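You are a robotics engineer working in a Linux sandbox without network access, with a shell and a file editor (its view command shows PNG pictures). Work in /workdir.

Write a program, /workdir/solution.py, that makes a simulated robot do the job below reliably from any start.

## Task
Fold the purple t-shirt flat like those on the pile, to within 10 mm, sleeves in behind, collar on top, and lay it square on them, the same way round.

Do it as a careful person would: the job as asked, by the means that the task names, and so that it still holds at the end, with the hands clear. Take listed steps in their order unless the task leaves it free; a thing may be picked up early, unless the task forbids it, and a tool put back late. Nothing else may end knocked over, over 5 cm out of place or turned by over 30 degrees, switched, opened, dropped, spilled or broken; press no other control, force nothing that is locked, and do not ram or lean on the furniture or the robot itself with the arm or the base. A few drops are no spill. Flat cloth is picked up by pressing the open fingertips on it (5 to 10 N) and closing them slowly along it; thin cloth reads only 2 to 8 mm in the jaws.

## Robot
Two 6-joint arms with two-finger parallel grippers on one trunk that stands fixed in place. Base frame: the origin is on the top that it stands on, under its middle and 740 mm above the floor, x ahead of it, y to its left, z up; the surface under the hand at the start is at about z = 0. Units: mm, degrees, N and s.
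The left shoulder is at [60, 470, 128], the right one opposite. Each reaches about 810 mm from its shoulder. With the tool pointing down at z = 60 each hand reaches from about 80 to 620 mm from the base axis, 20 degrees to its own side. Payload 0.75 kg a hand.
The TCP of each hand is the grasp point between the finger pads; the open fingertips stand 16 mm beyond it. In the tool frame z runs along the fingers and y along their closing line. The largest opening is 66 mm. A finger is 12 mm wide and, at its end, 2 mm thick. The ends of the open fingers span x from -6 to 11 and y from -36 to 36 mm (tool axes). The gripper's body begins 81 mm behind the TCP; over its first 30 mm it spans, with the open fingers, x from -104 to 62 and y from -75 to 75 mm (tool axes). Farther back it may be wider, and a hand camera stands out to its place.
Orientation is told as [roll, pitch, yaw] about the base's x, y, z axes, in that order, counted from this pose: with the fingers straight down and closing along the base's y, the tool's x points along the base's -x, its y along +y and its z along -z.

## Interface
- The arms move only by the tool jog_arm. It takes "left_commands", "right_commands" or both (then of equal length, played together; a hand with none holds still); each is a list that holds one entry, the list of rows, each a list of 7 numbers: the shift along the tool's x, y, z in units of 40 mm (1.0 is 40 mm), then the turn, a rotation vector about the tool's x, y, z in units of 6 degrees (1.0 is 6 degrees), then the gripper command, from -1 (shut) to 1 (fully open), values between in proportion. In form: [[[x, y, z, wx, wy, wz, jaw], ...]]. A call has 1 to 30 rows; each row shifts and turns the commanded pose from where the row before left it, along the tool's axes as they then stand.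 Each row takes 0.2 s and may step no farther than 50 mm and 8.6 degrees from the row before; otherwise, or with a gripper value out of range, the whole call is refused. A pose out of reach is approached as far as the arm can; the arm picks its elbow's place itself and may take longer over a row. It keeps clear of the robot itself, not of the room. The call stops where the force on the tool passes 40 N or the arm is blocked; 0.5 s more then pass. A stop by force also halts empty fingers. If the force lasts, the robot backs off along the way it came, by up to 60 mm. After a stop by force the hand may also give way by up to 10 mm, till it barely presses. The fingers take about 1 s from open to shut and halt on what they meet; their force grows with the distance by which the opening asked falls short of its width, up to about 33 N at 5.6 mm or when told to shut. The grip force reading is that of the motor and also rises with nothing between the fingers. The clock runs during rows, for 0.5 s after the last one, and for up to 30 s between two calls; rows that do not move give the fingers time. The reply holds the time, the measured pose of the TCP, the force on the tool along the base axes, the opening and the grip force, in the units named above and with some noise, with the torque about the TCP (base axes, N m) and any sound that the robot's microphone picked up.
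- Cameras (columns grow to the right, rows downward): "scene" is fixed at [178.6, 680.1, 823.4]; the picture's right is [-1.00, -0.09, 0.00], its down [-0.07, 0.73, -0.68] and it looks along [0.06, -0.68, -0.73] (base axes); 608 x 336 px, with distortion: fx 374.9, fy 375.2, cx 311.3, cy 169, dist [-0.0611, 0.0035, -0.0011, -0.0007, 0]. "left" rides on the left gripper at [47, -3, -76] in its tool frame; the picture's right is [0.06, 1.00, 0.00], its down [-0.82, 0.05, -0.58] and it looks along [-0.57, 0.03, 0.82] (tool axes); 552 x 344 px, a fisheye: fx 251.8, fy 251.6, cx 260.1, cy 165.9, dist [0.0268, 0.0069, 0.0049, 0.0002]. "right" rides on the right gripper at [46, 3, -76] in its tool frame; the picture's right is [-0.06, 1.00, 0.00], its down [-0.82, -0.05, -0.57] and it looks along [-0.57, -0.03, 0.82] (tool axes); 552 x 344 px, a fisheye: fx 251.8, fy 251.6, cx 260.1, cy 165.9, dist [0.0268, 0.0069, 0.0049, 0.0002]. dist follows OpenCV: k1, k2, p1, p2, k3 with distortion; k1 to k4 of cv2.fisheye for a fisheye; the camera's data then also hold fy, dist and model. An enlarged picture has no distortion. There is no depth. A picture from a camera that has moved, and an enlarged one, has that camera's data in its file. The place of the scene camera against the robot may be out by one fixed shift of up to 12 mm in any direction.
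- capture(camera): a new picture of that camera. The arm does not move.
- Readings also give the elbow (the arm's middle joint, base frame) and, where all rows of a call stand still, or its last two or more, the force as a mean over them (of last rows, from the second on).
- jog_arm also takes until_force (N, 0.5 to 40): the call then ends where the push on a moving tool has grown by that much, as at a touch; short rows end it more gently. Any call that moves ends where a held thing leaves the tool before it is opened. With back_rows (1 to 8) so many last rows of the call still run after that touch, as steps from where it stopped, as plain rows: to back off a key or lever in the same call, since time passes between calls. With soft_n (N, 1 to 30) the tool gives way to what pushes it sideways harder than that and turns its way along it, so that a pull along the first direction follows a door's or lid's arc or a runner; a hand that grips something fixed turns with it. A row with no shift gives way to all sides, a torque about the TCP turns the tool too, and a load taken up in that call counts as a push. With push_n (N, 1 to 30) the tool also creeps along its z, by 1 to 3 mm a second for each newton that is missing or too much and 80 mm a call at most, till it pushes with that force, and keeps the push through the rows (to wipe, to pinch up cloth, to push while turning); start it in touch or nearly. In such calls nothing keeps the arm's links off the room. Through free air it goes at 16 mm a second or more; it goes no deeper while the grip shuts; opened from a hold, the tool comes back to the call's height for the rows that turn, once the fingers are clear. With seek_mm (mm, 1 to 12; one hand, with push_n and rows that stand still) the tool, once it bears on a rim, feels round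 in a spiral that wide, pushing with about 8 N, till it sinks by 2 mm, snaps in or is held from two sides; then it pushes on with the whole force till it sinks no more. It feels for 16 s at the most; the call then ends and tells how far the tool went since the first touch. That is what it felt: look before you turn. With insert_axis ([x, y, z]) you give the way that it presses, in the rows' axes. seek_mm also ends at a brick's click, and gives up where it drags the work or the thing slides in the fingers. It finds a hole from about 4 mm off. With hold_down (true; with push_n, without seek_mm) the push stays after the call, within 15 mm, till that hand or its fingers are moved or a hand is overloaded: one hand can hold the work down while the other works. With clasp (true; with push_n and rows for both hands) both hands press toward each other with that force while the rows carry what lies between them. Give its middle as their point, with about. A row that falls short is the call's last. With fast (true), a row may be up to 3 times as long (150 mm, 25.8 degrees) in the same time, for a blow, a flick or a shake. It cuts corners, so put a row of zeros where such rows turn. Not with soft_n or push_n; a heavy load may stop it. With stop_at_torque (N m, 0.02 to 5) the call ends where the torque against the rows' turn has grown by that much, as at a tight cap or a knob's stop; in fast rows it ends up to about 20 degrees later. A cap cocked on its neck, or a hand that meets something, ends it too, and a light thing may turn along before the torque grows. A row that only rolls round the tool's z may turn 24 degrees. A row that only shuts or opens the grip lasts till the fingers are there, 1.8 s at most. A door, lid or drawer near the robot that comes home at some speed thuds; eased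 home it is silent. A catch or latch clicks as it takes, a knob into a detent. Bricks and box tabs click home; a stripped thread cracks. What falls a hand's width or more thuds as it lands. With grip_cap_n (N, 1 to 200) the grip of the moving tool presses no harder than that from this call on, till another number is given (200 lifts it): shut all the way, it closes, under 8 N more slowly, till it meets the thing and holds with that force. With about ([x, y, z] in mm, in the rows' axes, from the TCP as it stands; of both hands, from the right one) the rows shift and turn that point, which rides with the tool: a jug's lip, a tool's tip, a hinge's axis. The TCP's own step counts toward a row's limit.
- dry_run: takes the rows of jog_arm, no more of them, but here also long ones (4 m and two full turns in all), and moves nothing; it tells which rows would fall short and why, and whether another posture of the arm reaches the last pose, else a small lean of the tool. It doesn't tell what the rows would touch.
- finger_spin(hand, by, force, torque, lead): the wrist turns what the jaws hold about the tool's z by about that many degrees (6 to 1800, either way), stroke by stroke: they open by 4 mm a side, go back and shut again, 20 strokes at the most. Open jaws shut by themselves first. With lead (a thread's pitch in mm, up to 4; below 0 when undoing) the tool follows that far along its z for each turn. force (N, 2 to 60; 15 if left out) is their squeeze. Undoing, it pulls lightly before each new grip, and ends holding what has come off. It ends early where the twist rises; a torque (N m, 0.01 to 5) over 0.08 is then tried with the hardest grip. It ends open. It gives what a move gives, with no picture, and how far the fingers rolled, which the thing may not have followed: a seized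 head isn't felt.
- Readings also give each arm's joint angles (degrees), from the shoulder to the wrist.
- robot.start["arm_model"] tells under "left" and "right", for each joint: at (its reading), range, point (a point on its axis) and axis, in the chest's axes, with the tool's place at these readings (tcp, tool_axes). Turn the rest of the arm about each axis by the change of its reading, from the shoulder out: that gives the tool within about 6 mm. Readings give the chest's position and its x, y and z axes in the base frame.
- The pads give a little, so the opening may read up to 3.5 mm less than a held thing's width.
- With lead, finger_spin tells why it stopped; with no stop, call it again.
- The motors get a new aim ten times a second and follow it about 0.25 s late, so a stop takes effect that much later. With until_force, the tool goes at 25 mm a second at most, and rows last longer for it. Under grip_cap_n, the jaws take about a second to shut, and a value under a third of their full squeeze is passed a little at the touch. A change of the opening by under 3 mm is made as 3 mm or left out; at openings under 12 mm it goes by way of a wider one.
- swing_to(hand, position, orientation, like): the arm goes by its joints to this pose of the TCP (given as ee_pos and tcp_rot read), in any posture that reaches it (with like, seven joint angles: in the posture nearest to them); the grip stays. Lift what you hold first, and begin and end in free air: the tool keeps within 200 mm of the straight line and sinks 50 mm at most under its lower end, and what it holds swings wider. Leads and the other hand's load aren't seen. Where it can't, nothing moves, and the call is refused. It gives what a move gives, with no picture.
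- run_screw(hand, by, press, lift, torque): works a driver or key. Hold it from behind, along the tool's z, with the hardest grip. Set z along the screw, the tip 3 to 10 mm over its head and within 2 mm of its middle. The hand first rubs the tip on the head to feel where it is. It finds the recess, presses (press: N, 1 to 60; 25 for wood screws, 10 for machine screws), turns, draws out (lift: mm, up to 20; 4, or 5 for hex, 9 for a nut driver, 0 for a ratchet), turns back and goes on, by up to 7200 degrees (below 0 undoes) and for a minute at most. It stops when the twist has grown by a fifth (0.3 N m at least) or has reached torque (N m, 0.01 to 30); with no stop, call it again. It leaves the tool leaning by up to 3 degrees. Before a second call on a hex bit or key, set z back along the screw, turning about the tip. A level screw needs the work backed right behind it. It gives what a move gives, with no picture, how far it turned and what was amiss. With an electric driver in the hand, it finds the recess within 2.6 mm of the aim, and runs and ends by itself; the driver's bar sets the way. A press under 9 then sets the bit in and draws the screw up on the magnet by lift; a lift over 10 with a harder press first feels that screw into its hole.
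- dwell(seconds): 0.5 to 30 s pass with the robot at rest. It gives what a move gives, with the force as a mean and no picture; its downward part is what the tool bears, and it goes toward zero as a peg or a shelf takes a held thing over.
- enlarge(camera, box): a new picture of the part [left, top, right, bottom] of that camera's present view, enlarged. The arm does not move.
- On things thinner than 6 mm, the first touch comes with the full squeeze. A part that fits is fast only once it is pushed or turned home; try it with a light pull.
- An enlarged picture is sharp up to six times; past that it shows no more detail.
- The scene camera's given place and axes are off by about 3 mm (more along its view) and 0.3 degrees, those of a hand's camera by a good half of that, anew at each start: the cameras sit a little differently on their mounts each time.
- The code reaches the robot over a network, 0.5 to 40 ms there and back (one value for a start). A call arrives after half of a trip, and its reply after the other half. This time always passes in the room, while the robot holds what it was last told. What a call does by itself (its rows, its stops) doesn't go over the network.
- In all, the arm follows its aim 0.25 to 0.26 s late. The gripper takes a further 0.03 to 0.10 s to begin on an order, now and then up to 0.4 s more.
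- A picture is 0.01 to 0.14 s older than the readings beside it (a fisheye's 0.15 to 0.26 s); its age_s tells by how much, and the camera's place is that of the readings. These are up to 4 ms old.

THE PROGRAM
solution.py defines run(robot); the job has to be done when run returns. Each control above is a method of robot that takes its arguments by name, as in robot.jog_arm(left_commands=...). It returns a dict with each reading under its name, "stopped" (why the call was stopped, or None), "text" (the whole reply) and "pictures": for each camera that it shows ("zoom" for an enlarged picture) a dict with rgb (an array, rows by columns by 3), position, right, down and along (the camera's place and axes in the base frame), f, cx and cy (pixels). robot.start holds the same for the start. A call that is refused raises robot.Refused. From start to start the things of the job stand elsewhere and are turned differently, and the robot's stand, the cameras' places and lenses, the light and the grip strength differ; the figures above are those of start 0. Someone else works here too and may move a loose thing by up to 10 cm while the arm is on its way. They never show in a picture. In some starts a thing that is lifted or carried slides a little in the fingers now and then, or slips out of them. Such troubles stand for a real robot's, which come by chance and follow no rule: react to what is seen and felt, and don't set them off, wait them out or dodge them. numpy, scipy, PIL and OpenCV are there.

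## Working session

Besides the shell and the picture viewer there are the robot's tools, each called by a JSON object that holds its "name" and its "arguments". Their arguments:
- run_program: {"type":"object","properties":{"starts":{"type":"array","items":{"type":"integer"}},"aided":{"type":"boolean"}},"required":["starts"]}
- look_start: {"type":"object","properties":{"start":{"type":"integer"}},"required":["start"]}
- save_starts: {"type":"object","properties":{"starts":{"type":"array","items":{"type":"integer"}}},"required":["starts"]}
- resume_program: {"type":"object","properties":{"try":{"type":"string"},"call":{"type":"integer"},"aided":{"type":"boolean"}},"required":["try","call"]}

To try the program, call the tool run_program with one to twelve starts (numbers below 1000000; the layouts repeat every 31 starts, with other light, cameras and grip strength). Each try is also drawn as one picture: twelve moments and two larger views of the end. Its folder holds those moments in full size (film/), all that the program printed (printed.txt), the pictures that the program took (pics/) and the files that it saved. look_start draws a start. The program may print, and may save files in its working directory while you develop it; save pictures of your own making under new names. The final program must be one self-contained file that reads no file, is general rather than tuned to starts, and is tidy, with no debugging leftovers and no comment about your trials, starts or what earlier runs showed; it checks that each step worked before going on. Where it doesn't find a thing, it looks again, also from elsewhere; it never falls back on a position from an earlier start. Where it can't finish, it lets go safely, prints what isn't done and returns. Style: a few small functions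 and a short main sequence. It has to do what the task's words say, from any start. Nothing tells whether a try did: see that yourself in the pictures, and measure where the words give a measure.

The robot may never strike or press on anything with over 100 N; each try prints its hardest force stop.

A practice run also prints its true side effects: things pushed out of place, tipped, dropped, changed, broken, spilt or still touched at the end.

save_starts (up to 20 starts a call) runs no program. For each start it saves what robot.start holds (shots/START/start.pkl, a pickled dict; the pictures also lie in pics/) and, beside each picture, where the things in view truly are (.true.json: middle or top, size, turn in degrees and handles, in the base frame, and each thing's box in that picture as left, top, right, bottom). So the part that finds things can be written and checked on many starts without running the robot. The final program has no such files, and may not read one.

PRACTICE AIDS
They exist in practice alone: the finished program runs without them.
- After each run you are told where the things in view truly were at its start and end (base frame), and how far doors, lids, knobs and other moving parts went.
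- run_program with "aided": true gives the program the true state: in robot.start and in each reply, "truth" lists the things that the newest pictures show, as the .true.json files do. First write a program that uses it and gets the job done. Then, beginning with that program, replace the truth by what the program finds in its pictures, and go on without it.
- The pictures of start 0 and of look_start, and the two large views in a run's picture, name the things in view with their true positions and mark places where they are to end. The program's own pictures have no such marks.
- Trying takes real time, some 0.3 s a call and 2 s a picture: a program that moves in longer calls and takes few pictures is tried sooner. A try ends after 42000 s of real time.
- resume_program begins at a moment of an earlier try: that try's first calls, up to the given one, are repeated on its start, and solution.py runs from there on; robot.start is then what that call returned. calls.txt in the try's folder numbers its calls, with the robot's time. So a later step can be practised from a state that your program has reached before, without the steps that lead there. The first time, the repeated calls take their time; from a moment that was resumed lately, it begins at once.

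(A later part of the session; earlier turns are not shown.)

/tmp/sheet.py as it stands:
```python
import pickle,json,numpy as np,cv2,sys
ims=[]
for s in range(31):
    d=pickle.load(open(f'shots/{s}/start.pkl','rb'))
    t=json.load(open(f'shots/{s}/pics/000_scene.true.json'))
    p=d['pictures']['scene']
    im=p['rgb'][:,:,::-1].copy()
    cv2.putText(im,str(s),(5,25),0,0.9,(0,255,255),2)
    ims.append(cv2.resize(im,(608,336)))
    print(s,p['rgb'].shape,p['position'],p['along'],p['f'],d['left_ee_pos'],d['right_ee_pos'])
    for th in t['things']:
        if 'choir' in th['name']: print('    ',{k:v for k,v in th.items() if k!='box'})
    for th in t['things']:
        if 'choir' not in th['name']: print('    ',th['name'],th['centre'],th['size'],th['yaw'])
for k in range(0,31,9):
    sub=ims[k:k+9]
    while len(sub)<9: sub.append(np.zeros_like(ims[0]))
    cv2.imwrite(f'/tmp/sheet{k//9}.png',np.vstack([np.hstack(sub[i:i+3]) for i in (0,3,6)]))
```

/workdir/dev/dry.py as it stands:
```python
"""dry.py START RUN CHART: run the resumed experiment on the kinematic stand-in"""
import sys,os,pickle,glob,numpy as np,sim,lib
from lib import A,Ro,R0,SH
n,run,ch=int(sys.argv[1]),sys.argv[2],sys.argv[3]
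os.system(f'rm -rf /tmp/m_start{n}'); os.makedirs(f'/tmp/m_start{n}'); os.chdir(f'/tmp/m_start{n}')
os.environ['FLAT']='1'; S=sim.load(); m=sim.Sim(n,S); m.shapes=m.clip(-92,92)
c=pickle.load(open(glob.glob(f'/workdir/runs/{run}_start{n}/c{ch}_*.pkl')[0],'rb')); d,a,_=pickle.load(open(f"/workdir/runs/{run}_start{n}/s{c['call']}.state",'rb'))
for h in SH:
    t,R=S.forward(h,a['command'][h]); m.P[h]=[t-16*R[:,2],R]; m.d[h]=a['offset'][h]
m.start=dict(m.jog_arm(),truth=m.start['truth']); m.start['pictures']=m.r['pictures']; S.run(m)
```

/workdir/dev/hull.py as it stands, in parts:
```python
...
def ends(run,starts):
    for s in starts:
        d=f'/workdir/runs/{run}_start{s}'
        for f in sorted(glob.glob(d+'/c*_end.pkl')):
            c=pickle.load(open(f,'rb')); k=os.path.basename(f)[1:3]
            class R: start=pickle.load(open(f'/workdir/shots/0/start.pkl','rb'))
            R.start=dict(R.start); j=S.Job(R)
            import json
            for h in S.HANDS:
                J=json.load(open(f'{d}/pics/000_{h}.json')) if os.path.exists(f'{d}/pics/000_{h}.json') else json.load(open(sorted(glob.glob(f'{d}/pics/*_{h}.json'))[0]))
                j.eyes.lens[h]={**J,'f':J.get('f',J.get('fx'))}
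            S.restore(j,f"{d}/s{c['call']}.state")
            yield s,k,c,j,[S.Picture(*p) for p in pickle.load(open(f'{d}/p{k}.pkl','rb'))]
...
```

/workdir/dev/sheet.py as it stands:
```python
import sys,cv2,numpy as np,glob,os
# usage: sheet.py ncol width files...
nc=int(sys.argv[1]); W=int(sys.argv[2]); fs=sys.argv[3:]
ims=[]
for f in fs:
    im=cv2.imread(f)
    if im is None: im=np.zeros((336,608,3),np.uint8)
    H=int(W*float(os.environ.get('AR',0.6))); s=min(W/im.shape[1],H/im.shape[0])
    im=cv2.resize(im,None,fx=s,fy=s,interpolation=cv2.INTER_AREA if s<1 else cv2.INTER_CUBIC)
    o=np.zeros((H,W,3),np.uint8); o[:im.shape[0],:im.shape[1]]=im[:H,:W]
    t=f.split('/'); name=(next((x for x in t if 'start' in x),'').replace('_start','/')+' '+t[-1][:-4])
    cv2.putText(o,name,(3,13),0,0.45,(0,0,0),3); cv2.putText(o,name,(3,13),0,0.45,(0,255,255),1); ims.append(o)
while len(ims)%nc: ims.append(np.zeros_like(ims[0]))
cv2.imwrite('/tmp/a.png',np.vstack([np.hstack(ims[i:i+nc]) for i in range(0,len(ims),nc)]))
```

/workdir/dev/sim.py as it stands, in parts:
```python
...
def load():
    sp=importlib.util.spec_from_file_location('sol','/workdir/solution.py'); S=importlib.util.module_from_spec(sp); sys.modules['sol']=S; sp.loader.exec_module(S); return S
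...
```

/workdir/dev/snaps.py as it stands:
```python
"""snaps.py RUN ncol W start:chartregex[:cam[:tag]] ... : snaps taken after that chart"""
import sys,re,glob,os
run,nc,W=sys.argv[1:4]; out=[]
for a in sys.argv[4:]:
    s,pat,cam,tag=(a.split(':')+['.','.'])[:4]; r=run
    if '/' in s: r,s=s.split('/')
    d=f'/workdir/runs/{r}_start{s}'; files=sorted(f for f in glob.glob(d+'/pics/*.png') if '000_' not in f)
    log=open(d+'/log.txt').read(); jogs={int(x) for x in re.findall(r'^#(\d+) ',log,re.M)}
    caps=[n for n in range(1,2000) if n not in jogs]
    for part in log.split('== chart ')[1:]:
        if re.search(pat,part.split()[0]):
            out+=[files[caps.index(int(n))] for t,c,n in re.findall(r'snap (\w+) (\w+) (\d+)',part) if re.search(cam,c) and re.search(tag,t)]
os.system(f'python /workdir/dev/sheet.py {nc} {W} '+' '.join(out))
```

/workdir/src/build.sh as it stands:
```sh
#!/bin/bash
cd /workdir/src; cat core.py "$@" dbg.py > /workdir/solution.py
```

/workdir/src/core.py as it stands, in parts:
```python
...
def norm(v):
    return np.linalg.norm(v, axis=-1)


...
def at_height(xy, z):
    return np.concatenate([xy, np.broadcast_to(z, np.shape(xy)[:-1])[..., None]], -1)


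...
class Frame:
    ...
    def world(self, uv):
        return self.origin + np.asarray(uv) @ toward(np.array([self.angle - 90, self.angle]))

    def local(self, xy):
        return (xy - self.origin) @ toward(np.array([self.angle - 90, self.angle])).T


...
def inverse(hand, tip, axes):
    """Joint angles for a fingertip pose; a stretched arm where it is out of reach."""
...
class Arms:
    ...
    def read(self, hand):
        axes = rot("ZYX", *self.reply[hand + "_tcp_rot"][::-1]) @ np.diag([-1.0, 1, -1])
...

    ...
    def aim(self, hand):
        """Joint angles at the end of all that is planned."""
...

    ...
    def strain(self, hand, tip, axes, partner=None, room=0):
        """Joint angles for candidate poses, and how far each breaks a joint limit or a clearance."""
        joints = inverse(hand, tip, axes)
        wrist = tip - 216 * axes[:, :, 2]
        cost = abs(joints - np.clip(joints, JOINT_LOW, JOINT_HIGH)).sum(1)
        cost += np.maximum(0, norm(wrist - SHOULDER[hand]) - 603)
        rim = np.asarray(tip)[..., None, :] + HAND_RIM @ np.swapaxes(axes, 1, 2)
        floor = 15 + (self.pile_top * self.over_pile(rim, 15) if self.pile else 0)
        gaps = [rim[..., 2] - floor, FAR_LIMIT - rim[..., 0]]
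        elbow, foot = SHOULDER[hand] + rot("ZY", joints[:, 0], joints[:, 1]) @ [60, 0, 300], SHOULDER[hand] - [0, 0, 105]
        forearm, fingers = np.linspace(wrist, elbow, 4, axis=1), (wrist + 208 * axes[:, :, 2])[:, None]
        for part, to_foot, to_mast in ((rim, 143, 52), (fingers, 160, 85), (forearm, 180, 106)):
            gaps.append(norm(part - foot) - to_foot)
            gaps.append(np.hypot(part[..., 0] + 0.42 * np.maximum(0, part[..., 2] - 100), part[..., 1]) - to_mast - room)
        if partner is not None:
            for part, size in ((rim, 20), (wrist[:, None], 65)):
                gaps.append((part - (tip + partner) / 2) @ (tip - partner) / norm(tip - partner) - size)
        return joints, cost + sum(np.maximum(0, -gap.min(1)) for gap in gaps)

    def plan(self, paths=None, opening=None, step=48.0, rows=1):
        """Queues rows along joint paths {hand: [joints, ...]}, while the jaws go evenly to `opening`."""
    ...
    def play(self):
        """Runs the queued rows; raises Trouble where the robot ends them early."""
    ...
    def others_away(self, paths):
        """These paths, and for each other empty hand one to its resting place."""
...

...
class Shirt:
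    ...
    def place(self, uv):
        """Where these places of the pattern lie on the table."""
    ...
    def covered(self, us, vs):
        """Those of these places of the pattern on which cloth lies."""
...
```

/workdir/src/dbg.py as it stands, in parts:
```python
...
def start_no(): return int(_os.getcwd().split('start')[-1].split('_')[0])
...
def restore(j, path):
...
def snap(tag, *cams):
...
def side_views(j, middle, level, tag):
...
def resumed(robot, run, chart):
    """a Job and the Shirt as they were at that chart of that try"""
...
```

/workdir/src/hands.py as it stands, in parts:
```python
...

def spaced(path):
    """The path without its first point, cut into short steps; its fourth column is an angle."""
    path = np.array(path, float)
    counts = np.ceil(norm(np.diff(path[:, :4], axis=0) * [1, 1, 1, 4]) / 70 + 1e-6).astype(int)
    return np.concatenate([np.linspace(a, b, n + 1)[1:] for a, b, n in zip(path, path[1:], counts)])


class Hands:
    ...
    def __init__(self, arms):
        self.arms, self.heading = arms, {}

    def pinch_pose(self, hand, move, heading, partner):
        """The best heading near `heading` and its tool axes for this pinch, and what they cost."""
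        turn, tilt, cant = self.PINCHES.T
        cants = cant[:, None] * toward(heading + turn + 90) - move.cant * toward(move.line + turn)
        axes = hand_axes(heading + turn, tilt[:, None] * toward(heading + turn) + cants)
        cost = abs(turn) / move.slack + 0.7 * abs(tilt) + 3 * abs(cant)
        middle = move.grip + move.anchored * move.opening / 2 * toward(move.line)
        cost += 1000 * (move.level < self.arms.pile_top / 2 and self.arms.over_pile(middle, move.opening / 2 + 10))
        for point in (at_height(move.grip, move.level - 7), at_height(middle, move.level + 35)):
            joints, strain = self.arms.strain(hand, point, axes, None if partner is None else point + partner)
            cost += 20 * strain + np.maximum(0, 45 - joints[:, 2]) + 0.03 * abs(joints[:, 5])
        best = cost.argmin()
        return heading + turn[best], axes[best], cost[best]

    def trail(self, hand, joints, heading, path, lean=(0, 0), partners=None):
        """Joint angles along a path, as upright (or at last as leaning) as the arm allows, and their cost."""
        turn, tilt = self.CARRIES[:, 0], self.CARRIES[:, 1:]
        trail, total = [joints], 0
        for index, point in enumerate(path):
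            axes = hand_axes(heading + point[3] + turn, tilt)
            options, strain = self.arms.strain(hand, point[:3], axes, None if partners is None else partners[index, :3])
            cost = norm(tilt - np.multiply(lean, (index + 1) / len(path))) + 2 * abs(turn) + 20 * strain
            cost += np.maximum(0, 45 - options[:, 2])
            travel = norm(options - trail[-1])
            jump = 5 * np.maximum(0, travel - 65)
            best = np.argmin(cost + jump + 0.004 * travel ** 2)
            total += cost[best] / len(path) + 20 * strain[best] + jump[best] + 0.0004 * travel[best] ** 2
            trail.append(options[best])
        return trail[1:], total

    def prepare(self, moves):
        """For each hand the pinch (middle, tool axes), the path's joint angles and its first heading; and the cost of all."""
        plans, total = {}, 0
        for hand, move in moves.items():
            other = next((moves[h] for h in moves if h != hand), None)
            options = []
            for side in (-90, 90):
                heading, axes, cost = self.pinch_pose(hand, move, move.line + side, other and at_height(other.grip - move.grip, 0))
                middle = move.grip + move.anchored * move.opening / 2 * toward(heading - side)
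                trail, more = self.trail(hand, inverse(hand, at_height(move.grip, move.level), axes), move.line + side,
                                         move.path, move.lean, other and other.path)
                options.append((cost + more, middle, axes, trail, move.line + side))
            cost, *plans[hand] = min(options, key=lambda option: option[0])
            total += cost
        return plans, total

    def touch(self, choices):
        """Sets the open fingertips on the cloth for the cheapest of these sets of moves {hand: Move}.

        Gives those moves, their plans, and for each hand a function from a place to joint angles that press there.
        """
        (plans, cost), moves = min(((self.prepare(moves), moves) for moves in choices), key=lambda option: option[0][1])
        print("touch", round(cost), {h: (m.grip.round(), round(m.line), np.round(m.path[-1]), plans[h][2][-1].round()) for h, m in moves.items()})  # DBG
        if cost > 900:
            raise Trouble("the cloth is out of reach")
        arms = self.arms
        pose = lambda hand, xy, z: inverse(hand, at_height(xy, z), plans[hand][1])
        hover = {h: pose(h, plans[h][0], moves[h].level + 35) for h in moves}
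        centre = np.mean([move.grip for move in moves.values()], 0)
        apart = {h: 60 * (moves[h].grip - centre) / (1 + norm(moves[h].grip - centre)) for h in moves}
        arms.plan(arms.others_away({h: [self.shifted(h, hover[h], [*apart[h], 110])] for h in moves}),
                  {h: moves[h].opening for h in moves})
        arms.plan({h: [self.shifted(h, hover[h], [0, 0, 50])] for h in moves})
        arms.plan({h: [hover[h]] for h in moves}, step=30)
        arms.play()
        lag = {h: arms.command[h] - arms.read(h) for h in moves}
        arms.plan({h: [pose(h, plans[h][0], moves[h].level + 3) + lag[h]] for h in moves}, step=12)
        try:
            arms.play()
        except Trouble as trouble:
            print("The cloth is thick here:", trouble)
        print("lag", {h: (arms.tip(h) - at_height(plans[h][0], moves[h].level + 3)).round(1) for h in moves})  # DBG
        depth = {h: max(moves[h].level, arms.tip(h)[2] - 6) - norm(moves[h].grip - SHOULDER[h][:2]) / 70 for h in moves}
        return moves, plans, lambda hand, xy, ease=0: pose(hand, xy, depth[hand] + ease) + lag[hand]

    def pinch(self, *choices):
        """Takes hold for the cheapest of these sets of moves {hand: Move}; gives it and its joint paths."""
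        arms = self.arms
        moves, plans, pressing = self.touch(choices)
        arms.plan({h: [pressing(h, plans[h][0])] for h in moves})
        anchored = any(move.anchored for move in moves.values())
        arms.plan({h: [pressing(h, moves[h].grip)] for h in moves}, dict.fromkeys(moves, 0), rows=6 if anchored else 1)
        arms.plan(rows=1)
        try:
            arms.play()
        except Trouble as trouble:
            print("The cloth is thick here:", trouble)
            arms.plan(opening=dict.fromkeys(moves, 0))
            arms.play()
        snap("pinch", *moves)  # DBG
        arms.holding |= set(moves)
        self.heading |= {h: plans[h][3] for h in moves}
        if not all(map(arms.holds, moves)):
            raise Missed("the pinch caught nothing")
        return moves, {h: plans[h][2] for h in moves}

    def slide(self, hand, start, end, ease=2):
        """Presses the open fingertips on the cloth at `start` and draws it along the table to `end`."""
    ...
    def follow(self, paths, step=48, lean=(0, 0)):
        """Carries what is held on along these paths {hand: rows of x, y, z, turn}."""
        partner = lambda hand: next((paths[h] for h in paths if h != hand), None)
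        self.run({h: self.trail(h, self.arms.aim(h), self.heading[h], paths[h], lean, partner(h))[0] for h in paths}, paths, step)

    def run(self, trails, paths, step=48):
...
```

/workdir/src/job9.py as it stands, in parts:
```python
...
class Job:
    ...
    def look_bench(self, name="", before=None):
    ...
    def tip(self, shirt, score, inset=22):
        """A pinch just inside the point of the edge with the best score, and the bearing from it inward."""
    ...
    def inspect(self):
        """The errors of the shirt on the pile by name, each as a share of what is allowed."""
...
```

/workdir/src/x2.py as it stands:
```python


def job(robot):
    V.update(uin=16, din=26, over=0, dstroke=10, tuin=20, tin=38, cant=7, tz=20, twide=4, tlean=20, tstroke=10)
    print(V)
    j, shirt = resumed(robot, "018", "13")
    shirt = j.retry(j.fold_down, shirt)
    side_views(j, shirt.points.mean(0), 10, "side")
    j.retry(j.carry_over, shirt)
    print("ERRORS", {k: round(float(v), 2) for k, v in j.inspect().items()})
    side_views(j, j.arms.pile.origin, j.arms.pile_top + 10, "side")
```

```bash
cd /workdir/src; python - <<'EOF'
h=open('hands.py').read()
h=h.replace('''def spaced(path):''','''def contact(axes):
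    """How far along the tool's x the part of a fingertip lies that meets a level surface."""
    return np.clip(2.5 - 40 * axes[..., 2, 0], -5, 10)


def spaced(path):''')
h=h.replace("self.arms, self.heading = arms, {}","self.arms, self.heading, self.contact = arms, {}, {}")
h=h.replace("""            joints, strain = self.arms.strain(hand, point, axes, None if partner is None else point + partner)
""","""            tips = point - contact(axes)[:, None] * axes[:, :, 0]
            joints, strain = self.arms.strain(hand, tips, axes, None if partner is None else point + partner)
""")
h=h.replace("def trail(self, hand, joints, heading, path, lean=(0, 0), partners=None):","def trail(self, hand, joints, heading, path, lean=(0, 0), partners=None, held=0):")
h=h.replace("""            options, strain = self.arms.strain(hand, point[:3], axes, None if partners is None else partners[index, :3])
""","""            tips = point[:3] - held * axes[:, :, 0]
            options, strain = self.arms.strain(hand, tips, axes, None if partners is None else partners[index, :3])
""")
h=h.replace("move.path, move.lean, other and other.path)","move.path, move.lean, other and other.path, contact(axes))")
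h=h.replace("""        pose = lambda hand, xy, z: inverse(hand, at_height(xy, z), plans[hand][1])
""","""        corner = {h: contact(plans[h][1]) * plans[h][1][:, 0] for h in moves}
        pose = lambda hand, xy, z: inverse(hand, at_height(xy, z) - corner[hand], plans[hand][1])
""")
h=h.replace("(arms.tip(h) - at_height(plans[h][0], moves[h].level + 3))","(arms.tip(h) + corner[h] - at_height(plans[h][0], moves[h].level + 3))")
h=h.replace("max(moves[h].level, arms.tip(h)[2] - 6)","max(moves[h].level, (arms.tip(h) + corner[h])[2] - 6)")
h=h.replace("""        self.heading |= {h: plans[h][3] for h in moves}
""","""        self.heading |= {h: plans[h][3] for h in moves}
        self.contact |= {h: contact(plans[h][1]) for h in moves}
""")
h=h.replace("""        self.run({h: self.trail(h, self.arms.aim(h), self.heading[h], paths[h], lean, partner(h))[0] for h in paths}, paths, step)
""","""        self.run({h: self.trail(h, self.arms.aim(h), self.heading[h], paths[h], lean, partner(h), self.contact[h])[0]
                  for h in paths}, paths, step)
""")
open('hands.py','w').write(h)
c=open('core.py').read()
c=c.replace("""                gaps.append((part - (tip + partner) / 2) @ (tip - partner) / norm(tip - partner) - size)
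""","""                gaps.append((part - (middle + partner) / 2) @ (middle - partner) / norm(middle - partner) - size)
""").replace("""        if partner is not None:
            for part""","""        if partner is not None:
            middle = np.reshape(tip, (-1, 3)).mean(0)
            for part""")
open('core.py','w').write(c)
EOF
sed -i 's/uin=16, din=26/uin=18, din=34/' x2.py; ./build.sh hands.py job9.py x2.py; cd ../dev; python dry.py 12 018 13; grep -E "touch |Err|Trace|TROU|lag|ERRORS" /tmp/m_start12/log.txt | cut -c1-260
```

```text
touch 150 {'left': (array([165., 278.]), 166, array([500., 210.,  29.,   0.]), array([-21.,  35.,  77., -27.,  69., -87.])), 'right': (array([123., 157.]), 166, array([492.,  92.,  29.,   0.]), array([ 49.,  55.,  46.,  21.,  40., -39.]))}
lag {'left': array([ 0.1, -0. ,  0. ]), 'right': array([-0.,  0., -0.])}
touch 128 {'left': (array([474., 199.]), -8, array([ 291., -163.,   82.,   32.]), array([ -62.,   48.,   48.,  -31.,   54., -164.])), 'right': (array([454.,  62.]), -8, array([ 349., -294.,   82.,   32.]), array([  15.,   12.,  106.,   29.,   82., -109.]))}
lag {'left': array([0., 0., 0.]), 'right': array([0.1, 0.1, 0. ])}
ERRORS {'width': 0.27, 'length': 0.44, 'place': 0.16, 'squareness': 0.27, 'height': 0.0, 'collar': 0.0, 'turn': 0.15}
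```

{"name": "resume_program", "arguments": {"try": "018_start12", "call": 219, "aided": true}}

```text
start 12: the program ran to its end; ended at 418 s after 18 calls; force stops 0; side effects: choir tee is still touched; picture: runs/020_start12/film.png
truly, at the start (base frame, mm): purple choir t-shirt middle [107.0, 166.0, 30.0], its own corners (two of the hem, then the upper outer ends) [[80.0, 190.0, 2.0], [111.0, 240.0, 2.0], [79.0, 213.0, 23.0], [139.0, 153.0, 1.0]], the middle of its top edge [163.0, 211.0, 3.0], 21% lying open; music book middle [557.0, -403.0, 24.0], turned -1.0 degrees; music book middle [558.0, -403.0, 8.0], turned -1.0 degrees; folded purple t-shirt middle [257.0, -259.0, 52.0], turned -67.0 degrees; folded purple t-shirt middle [256.0, -263.0, 31.0], turned -66.0 degrees; folded purple t-shirt middle [264.0, -264.0, 10.0], turned -69.0 degrees; stock box middle [630.0, 500.0, 28.0], turned -95.0 degrees
truly, at the end (base frame, mm): purple choir t-shirt middle [332.0, 184.0, 19.0], its own corners (two of the hem, then the upper outer ends) [[540.0, 170.0, 17.0], [523.0, 156.0, 14.0], [272.0, 231.0, 32.0], [257.0, 157.0, 27.0]], the middle of its top edge [208.0, 234.0, 68.0], 40% lying open; folded purple t-shirt middle [257.0, -259.0, 52.0], turned -67.0 degrees; folded purple t-shirt middle [256.0, -263.0, 31.0], turned -66.0 degrees; folded purple t-shirt middle [264.0, -264.0, 10.0], turned -69.0 degrees
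```

```bash
cd /workdir; grep -v "^#.*\(take<\|side_views\)" runs/020_start12/log.txt | cut -c1-230 | tail -42; cd dev; python sheet.py 4 460 $(ls ../runs/020_start12/pics/*.png | grep -v 000_ | tail -n +2)
```

```text
#3 touch<pinch<carry<flip t=390.1 dt=1.3 real=5 | l p=[155, 285, 18] F=[1, -1, 3] gap=47.9 | r p=[103, 163, 21] F=[0, 0, 3] gap=47.6
lag {'left': array([ 0.8, -1.2, -2. ]), 'right': array([1.6, 1.1, 0.4])}
#4 pinch<carry<flip<fold_down t=392.3 dt=2.2 real=18 | l p=[171, 270, 16] F=[-7, 7, 27] gap=7.3 | r p=[120, 163, 20] F=[-1, 7, 8] gap=0.0
   snap pinch left 5
   snap pinch right 6
TROUBLE the pinch caught nothing
#7 recover<retry t=395.9 dt=3.6 real=22 | l p=[299, 515, 304] F=[-2, -1, -3] gap=66.1
#8 recover<retry t=401.5 dt=5.6 real=11 | r p=[290, -516, 308] F=[2, 0, 3] gap=65.8
== chart 01_missed after call 12 {'centre': [321.0, 181.0, 8.0], 'top_z': 33.0, 'own_corners': [[540.0, 170.0, 17.0], [523.0, 156.0, 14.0], [250.0, 232.0, 20.0], [233.0, 161.0, 24.0]], 'lies_open': 0.47, 'neck': [127.0, 206.0, 3.0
shirt 2 [525.7 129.6] angle 170 shear 3 area 68860.0 neck 0.87 sh 0.00 0.25 hem 0.49 sides 0.00 0.00 all 0.20 sleeves 0.00 0.00 False
touch 133 {'left': (array([188., 264.]), 166, array([489., 210.,  29.,   0.]), array([-20.,  39.,  71., -29.,  79., -89.])), 'right': (array([133., 151.]), 166, array([489.,  95.,  29.,   0.]), array([ 49.,  55.,  46.,  21.,  39.,
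#13 touch<pinch<carry<flip t=412.2 dt=5.3 real=3 | l p=[176, 262, 60] F=[1, -1, 2] gap=48.6 | r p=[110, 150, 45] F=[0, 1, 1] gap=48.6
#14 touch<pinch<carry<flip t=413.6 dt=1.4 real=4 | l p=[171, 265, 22] F=[0, -1, 1] gap=48.6 | r p=[111, 154, 21] F=[-1, -4, 3] gap=48.6
lag {'left': array([-1.5,  1. ,  0.8]), 'right': array([ 0.3, -0.4,  0. ])}
#15 pinch<carry<flip<fold_down t=415.8 dt=2.2 real=16 | l p=[190, 256, 18] F=[-7, 6, 22] gap=4.5 | r p=[129, 157, 19] F=[-1, 5, 7] gap=6.6
   snap pinch left 16
   snap pinch right 17
#18 carry<flip<fold_down t=417.6 dt=1.8 real=14 | l p=[251, 254, 109] F=[1, -1, -1] gap=3.8 | r p=[213, 134, 99] F=[1, 5, 1] gap=0.0 stopped in row 4 (right hand): the held thing left the tool; the commanded pose is now the measur
Traceback (most recent call last):
  File "solution.py", line 1234, in run
    try: job(SPY)
         ~~~^^^^^
  File "solution.py", line 1190, in job
    shirt = j.retry(j.fold_down, shirt)
  File "solution.py", line 1116, in retry
    return step(shirt, *what)
  File "solution.py", line 1091, in fold_down
    self.flip(moves, V["dstroke"])
    ~~~~~~~~~^^^^^^^^^^^^^^^^^^^^^
  File "solution.py", line 1024, in flip
    move = next(iter(self.hands.carry(moves).values()))
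                     ~~~~~~~~~~~~~~~~^^^^^^^
  File "solution.py", line 669, in carry
    self.run(trails, {h: moves[h].path for h in moves})
    ~~~~~~~~^^^^^^^^^^^^^^^^^^^^^^^^^^^^^^^^^^^^^^^^^^^
  File "solution.py", line 681, in run
    self.arms.play()
    ~~~~~~~~~~~~~~^^
  File "solution.py", line 195, in play
    raise Trouble(self.reply["stopped"] or "a pose was out of reach")
<run_path>.Trouble: stopped in row 4 (right hand): the held thing left the tool; the commanded pose is now the measured one
END Sat Jan  2 10:46:51 2027
```

View /tmp/a.png

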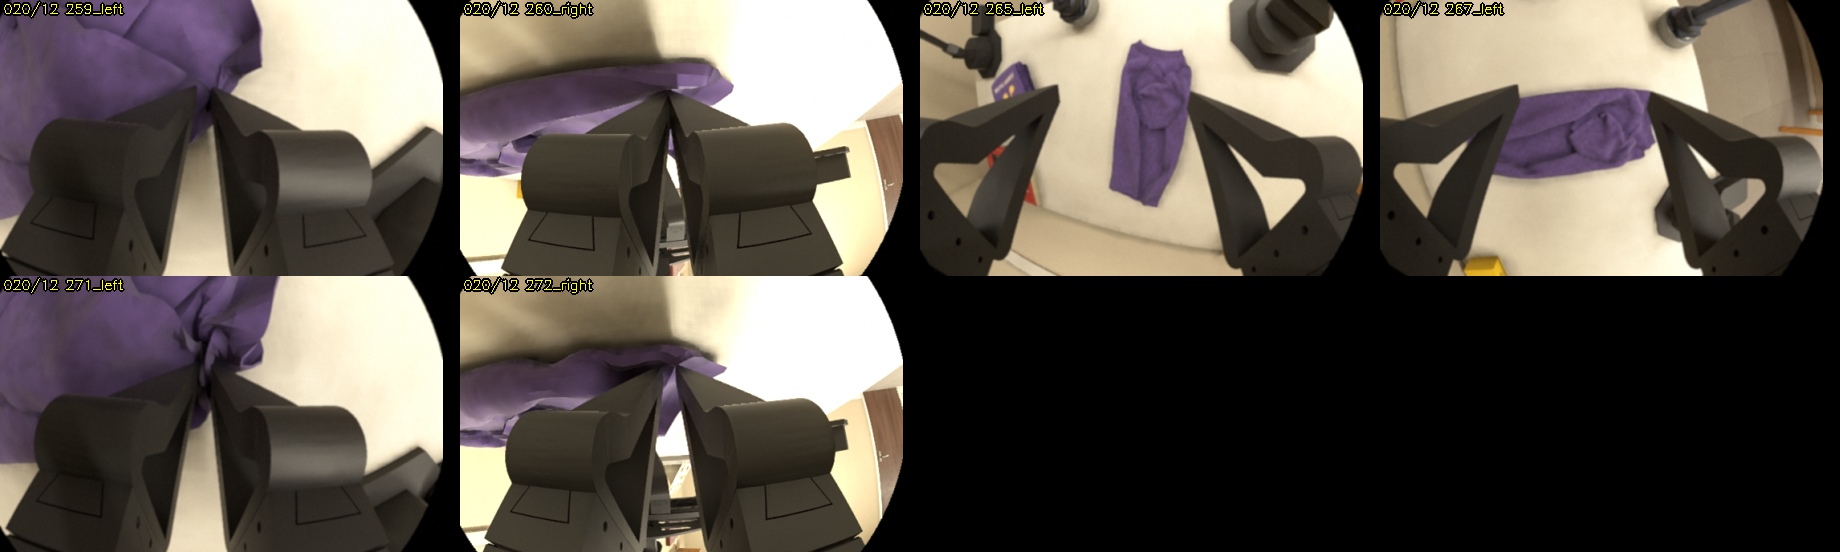

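```bash
cd /workdir/src; cat > x3.py <<'EOF'


def pat(j, hand, side, v, start, end, opening=56):
    arms, pile, top = j.arms, j.arms.pile, j.arms.pile_top
    way = [(start, 130), (start, 40), (start, -8), (104, -6), (98, 3), (end, 3), (end + 8, 6), (start, 25), (start, 130)]
    path = np.array([[*pile.world([side * u, v]), top + z, 0] for u, z in way])
    options = [(*j.hands.trail(hand, arms.aim(hand), pile.angle + s, path), s) for s in (-90, 90)]
    trail = min(options, key=lambda o: o[1])[0]
    arms.plan(arms.others_away({hand: trail[:1]}), {hand: opening}); arms.plan({hand: trail[1:2]}); arms.plan(rows=1); arms.play()
    lag = arms.command[hand] - arms.read(hand)
    arms.plan({hand: [q + lag for q in trail[2:6]]}, step=14); arms.plan(rows=1); arms.play()
    print("pat tip", pile.local(arms.tip(hand)[:2]), arms.tip(hand)[2] - top)
    snap("pat", hand)
    arms.plan({hand: [q + lag for q in trail[6:8]]}, step=20); arms.plan({hand: trail[8:]}); arms.play()


def job(robot):
    n = start_no()
    robot.start = dict(robot.start, pictures=_pickle.load(open(f"/workdir/shots/{n}/start.pkl", "rb"))["pictures"])
    j = Job(robot); restore(j, "/workdir/runs/018_start12/s266.state")
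    for what in ((-1, 45, 135, 84), (1, 60, 125, 84), (-1, 45, 135, 76)):
        pat(j, "right", *what)
        j.inspect()
    side_views(j, j.arms.pile.origin, j.arms.pile_top + 10, "side")
EOF
./build.sh hands.py job9.py x3.py; cd ../dev; python dry.py 12 018 16; grep -E "touch |Err|Trace|TROU|pat|ERRORS|sim" /tmp/m_start12/log.txt | cut -c1-260
```

```text
#1 pat<<module> t=3.4 dt=2.9 real=0 | r p=[247, -121, 117] F=[0, 0, 1] gap=56.0 
#2 pat<<module> t=5.7 dt=2.3 real=0 | r p=[267, -168, 80] F=[0, 0, 1] gap=56.0 
pat tip [-84.  45.] 3.0084472535237623
   snap pat right 3
#4 pat<<module> t=7.4 dt=1.7 real=0 | r p=[247, -121, 207] F=[0, 0, 1] gap=56.0 
#21 pat<<module> t=34.5 dt=3.3 real=0 | r p=[364, -354, 117] F=[0, 0, 1] gap=56.0 
#22 pat<<module> t=36.6 dt=2.1 real=0 | r p=[348, -316, 80] F=[0, 0, 1] gap=56.0 
pat tip [84. 60.] 3.0521535681554255
   snap pat right 23
#24 pat<<module> t=38.3 dt=1.7 real=0 | r p=[365, -354, 208] F=[0, 0, 1] gap=56.0 
#42 pat<<module> t=69.1 dt=3.3 real=0 | r p=[247, -121, 117] F=[0, 0, 1] gap=56.0 
#43 pat<<module> t=71.6 dt=2.5 real=0 | r p=[270, -175, 80] F=[0, 0, 1] gap=56.0 
pat tip [-76.  45.] 2.983524623537839
   snap pat right 44
#45 pat<<module> t=73.5 dt=1.9 real=0 | r p=[247, -121, 207] F=[0, 0, 1] gap=56.0 
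```

{"name": "resume_program", "arguments": {"try": "018_start12", "call": 266, "aided": true}}

```text
start 12: the program ran to its end; ended at 583 s after 67 calls; force stops 0; side effects: none; picture: runs/021_start12/film.png
truly, at the start (base frame, mm): purple choir t-shirt middle [107.0, 166.0, 30.0], its own corners (two of the hem, then the upper outer ends) [[80.0, 190.0, 2.0], [111.0, 240.0, 2.0], [79.0, 213.0, 23.0], [139.0, 153.0, 1.0]], the middle of its top edge [163.0, 211.0, 3.0], 21% lying open; music book middle [557.0, -403.0, 24.0], turned -1.0 degrees; music book middle [558.0, -403.0, 8.0], turned -1.0 degrees; folded purple t-shirt middle [257.0, -259.0, 52.0], turned -67.0 degrees; folded purple t-shirt middle [256.0, -263.0, 31.0], turned -66.0 degrees; folded purple t-shirt middle [264.0, -264.0, 10.0], turned -69.0 degrees; stock box middle [630.0, 500.0, 28.0], turned -95.0 degrees
truly, at the end (base frame, mm): purple choir t-shirt middle [246.0, -285.0, 74.0], its own corners (two of the hem, then the upper outer ends) [[262.0, -150.0, 34.0], [311.0, -260.0, 71.0], [301.0, -250.0, 67.0], [281.0, -268.0, 69.0]], the middle of its top edge [369.0, -261.0, 64.0], 32% lying open; folded purple t-shirt middle [252.0, -269.0, 52.0], turned -68.0 degrees; folded purple t-shirt middle [255.0, -263.0, 31.0], turned -66.0 degrees; folded purple t-shirt middle [264.0, -264.0, 10.0], turned -69.0 degrees; music book middle [557.0, -403.0, 24.0], turned -1.0 degrees; music book middle [558.0, -403.0, 8.0], turned -1.0 degrees; stock box middle [630.0, 500.0, 28.0], turned -95.0 degrees
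```

```bash
cd /workdir; grep -v "^#.*\(take<\|side_views\)" runs/021_start12/log.txt | cut -c1-200 | tail -42; cd dev; python hull.py 021 12 | grep -E "dz (0|13) "; cp /tmp/a.png /tmp/b.png
```

```text
Sat Jan  2 10:52:11 2027
#1 pat<<module> t=473.1 dt=3.2 real=2 | r p=[246, -124, 112] F=[2, 3, 0] gap=55.6
#2 pat<<module> t=475.5 dt=2.4 real=10 | r p=[266, -165, 80] F=[2, 5, -1] gap=55.6
pat tip [-87.4  45.7] 3.413850325566834
   snap pat right 3
#4 pat<<module> t=477.3 dt=1.8 real=9 | r p=[249, -124, 195] F=[0, 0, 0] gap=55.6
== chart 01_end after call 20 {'centre': [254.0, -281.0, 75.0], 'top_z': 101.0, 'own_corners': [[269.0, -147.0, 34.0], [318.0, -256.0, 71.0], [308.0, -246.0, 67.0], [288.0, -264.0, 69.0]], 'lies_open'
JUDGE size [212.1 231.3] off [ 5.9 -2.8] fill 0.870 print [[47.0, 16.0, 29.0], [43.0, 17.0, 20.0], [32.0, 17.0, 32.0]]
#21 pat<<module> t=506.0 dt=3.9 real=2 | r p=[364, -353, 124] F=[0, 1, 2] gap=56.0
#22 pat<<module> t=508.3 dt=2.3 real=11 | r p=[347, -324, 72] F=[-2, -2, -2] gap=56.0
pat tip [90.6 55.9] -5.479218264453017
   snap pat right 23
#24 pat<<module> t=510.1 dt=1.8 real=9 | r p=[363, -354, 199] F=[0, -1, -2] gap=56.0
== chart 02_end after call 41 {'centre': [243.0, -269.0, 74.0], 'top_z': 102.0, 'own_corners': [[253.0, -139.0, 31.0], [305.0, -240.0, 71.0], [295.0, -231.0, 67.0], [276.0, -250.0, 69.0]], 'lies_open'
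JUDGE no print 6649
#42 pat<<module> t=542.5 dt=3.8 real=2 | r p=[250, -125, 110] F=[2, 3, 0] gap=54.9
#43 pat<<module> t=544.9 dt=2.4 real=11 | r p=[266, -171, 84] F=[2, 5, 1] gap=54.6
pat tip [-81.6  43.4] 6.671407485848441
   snap pat right 44
#45 pat<<module> t=546.9 dt=2.0 real=9 | r p=[248, -122, 194] F=[0, 0, -2] gap=54.9
== chart 03_end after call 61 {'centre': [246.0, -285.0, 74.0], 'top_z': 102.0, 'own_corners': [[262.0, -150.0, 34.0], [311.0, -260.0, 71.0], [301.0, -250.0, 67.0], [281.0, -268.0, 69.0]], 'lies_open'
JUDGE no print 6415
   snap side right 64
   snap side right 66
END Sat Jan  2 10:54:19 2027Traceback (most recent call last):
  File "/workdir/dev/hull.py", line 18, in <module>
    for s,k,c,j,P in ends(sys.argv[1],sys.argv[2:]):
                     ~~~~^^^^^^^^^^^^^^^^^^^^^^^^^^
  File "/workdir/dev/hull.py", line 12, in ends
    J=json.load(open(f'{d}/pics/000_{h}.json')) if os.path.exists(f'{d}/pics/000_{h}.json') else json.load(open(sorted(glob.glob(f'{d}/pics/*_{h}.json'))[0]))
                                                                                                                ~~~~~~~~~~~~~~~~~~~~~~~~~~~~~~~~~~~~~~~~~^^^
IndexError: list index out of range
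```

View /tmp/b.png

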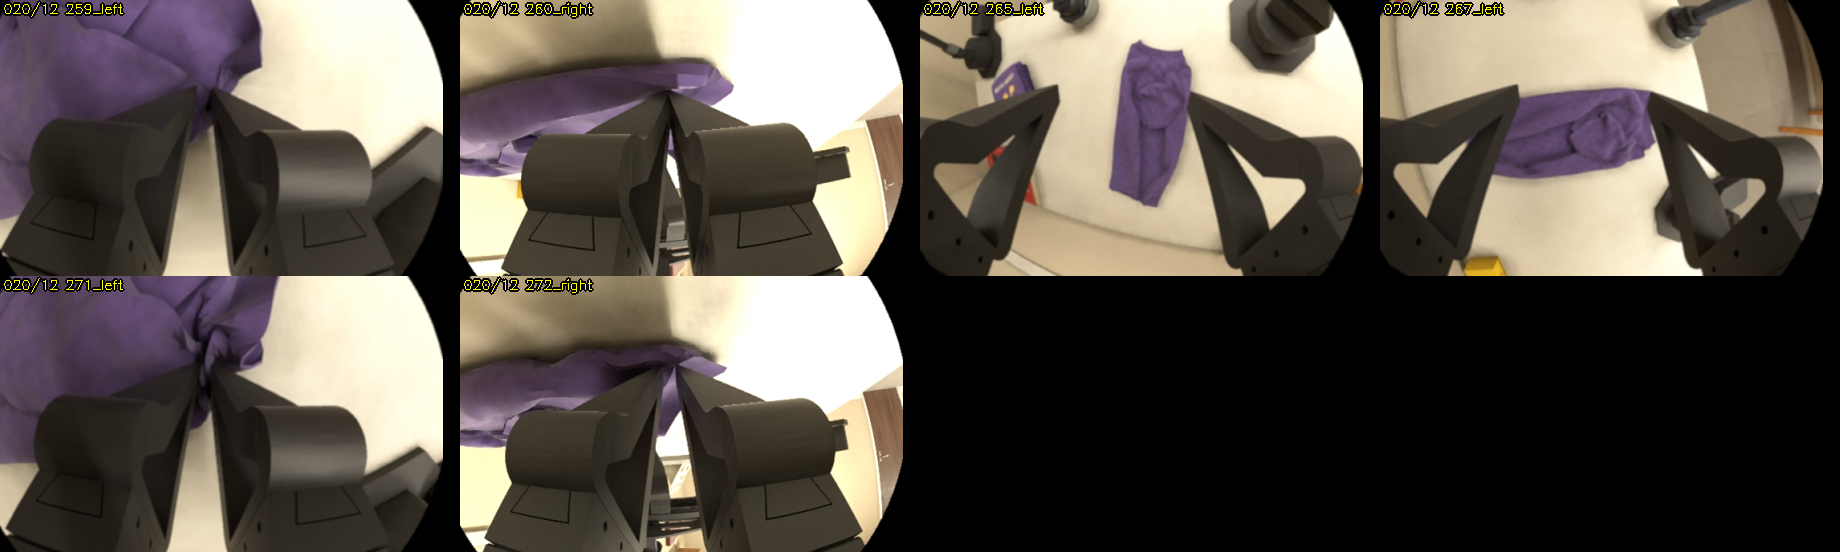

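```bash
cd /workdir/dev; python - <<'EOF'
s=open('hull.py').read()
a=s.index("                J=json.load"); b=s.index("                j.eyes.lens[h]")
s=s[:a]+"                J=json.load(open(f'{d}/pics/000_{h}.json' if os.path.exists(f'{d}/pics/000_{h}.json') else f'/workdir/shots/{s}/pics/000_{h}.json'))\n"+s[b:]
s=s.replace("        d=f'/workdir/runs/{run}_start{s}'\n","        r=run\n        if '/' in str(s): r,s=s.split('/')\n        d=f'/workdir/runs/{r}_start{s}'\n")
open('hull.py','w').write(s)
EOF
python hull.py 021 018/12 12 | grep -E "dz (0|13) "; cp /tmp/a.png /tmp/b.png; ls ../runs/021_start12/pics/*.png | wc -l; cd ../runs/021_start12/pics; python /workdir/dev/sheet.py 3 552 $(ls $PWD/*.png | sed -n '2p;11p;21p;30p;31p;32p')
```

```text
   dz 0 u [-114.  103.] v [-116.  115.] size [217. 233.] fill 0.60
   dz 13 u [-101.  102.] v [-114.  107.] size [205. 222.] fill 0.65
   dz 0 u [-101.  111.] v [-118.  114.] size [213. 233.] fill 0.60
   dz 13 u [-89. 111.] v [-116.  107.] size [202. 224.] fill 0.63
   dz 0 u [-115.   87.] v [-123.  106.] size [202. 230.] fill 0.61
   dz 13 u [-105.   90.] v [-121.   97.] size [196. 219.] fill 0.62
   dz 0 u [-102.  104.] v [-126.  107.] size [207. 234.] fill 0.55
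   dz 13 u [-90.  97.] v [-125.  100.] size [189. 226.] fill 0.60
30
```

View /tmp/b.png

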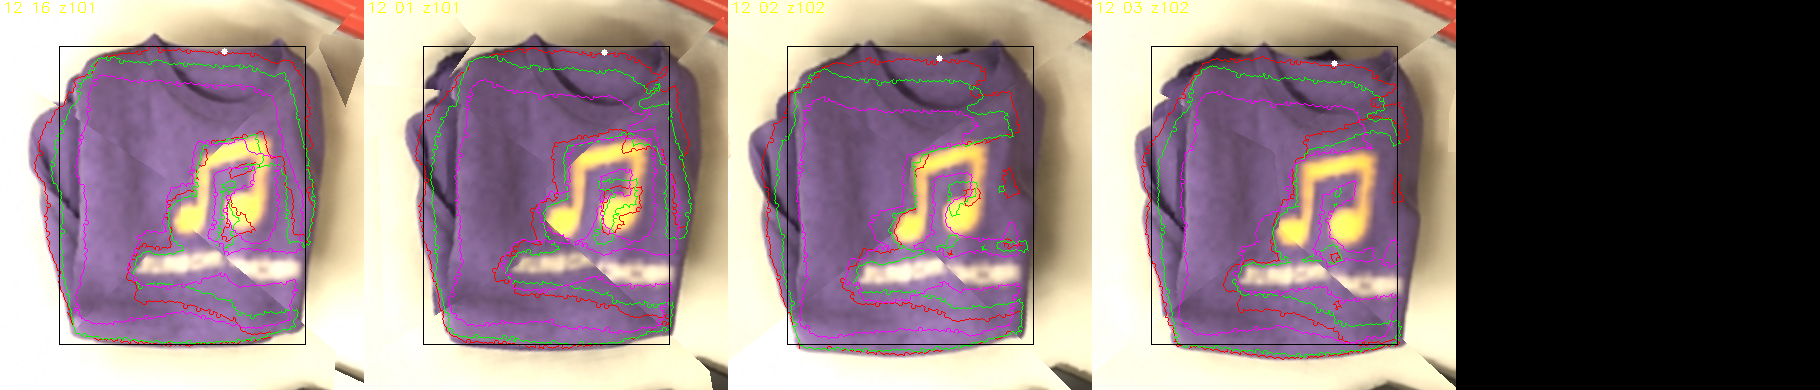

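View /tmp/a.png

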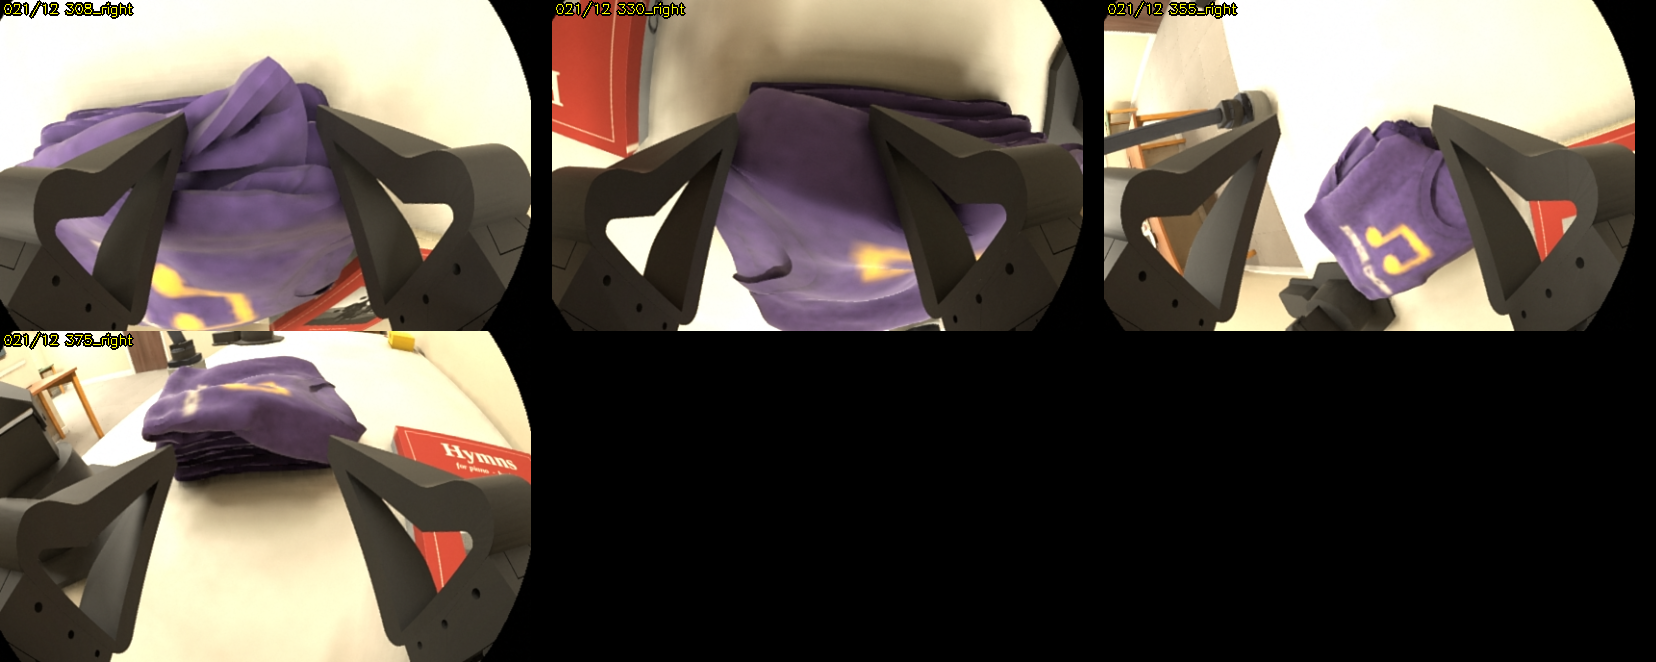

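```bash
cd /workdir/dev; python snaps.py 017 6 310 0:pile:.:peek 12:pile:.:peek 6:pile:.:peek; cp /tmp/a.png /tmp/b.png; NOT=1 NOL=1 python charts.py 011 0.9 6 all 27:end 30:end 0:end 20:end 26:end 28:end; grep -n "def transfer" -A24 ../src/job7.py | grep -n peek
```

```text
16:363-        if V["peek"]:  # DBG
17:364-            self.arms.plan({h: trails[h][:n] for h in HANDS}); self.arms.play(); peek(self.arms.tip("left") + [0, -70, -110])  # DBG
```

View /tmp/b.png

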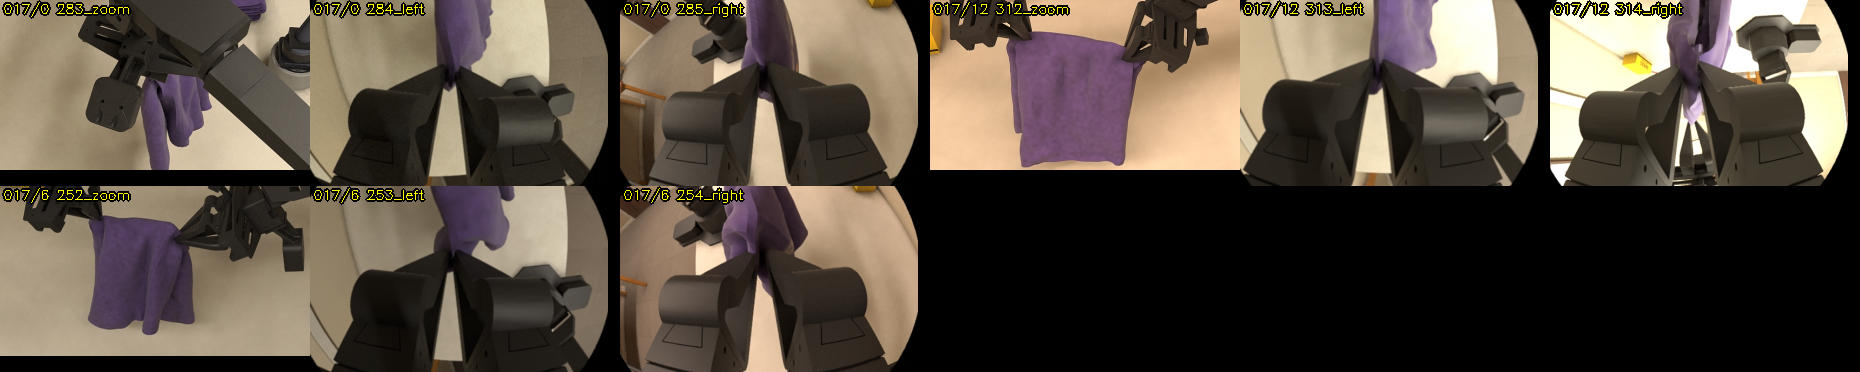

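View /tmp/a.png

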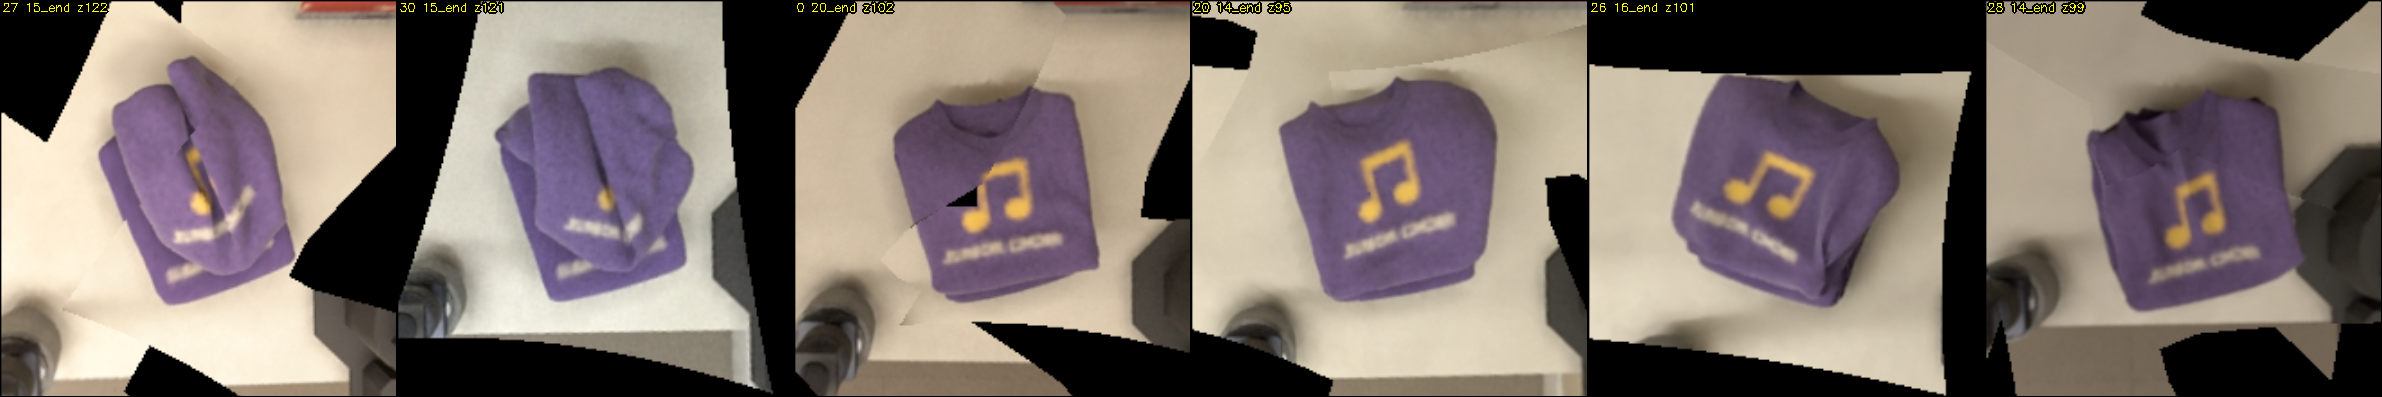

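```bash
cd /workdir/src; cat > x4.py <<'EOF'


def job(robot):
    j, shirt = resumed(robot, "018", "13")
    for (u, v, du, ease) in ((66, 190, -26, 3), (-48, 190, -22, 3), (58, 345, -18, 3), (-48, 345, -18, 3), (40, 345, 18, 3)):
        j.hands.slide("left", shirt.place([u, v]), shirt.place([u + du, v]), ease)
        new = j.look_bench("slide", shirt)
        new.frame, new.warp = shirt.frame, shirt.warp
        print("profile", (u, v, du), [[round(side * new.covered(side * np.arange(270), [v])[-1, 0]) for v in (20, 80, 150, 215, 280, 340, 385)] for side in (-1, 1)])
EOF
./build.sh hands.py job9.py x4.py; cd ../dev; python dry.py 12 018 13; grep -E "Err|Trace|TROU|profile|sim" /tmp/m_start12/log.txt | cut -c1-260
```

```text
profile (66, 190, -26) [[151, 137, 122, 110, 100, 91, 84], [55, 67, 81, 92, 99, 106, 110]]
profile (-48, 190, -22) [[80, 127, 112, 99, 89, 83, 78], [67, 78, 90, 101, 110, 114, 117]]
profile (58, 345, -18) [[89, 133, 117, 106, 96, 87, 82], [58, 69, 83, 92, 99, 106, 108]]
profile (-48, 345, -18) [[89, 137, 122, 108, 98, 89, 84], [55, 69, 83, 92, 101, 108, 110]]
profile (40, 345, 18) [[151, 140, 122, 110, 100, 91, 87], [55, 69, 81, 92, 101, 108, 110]]
```

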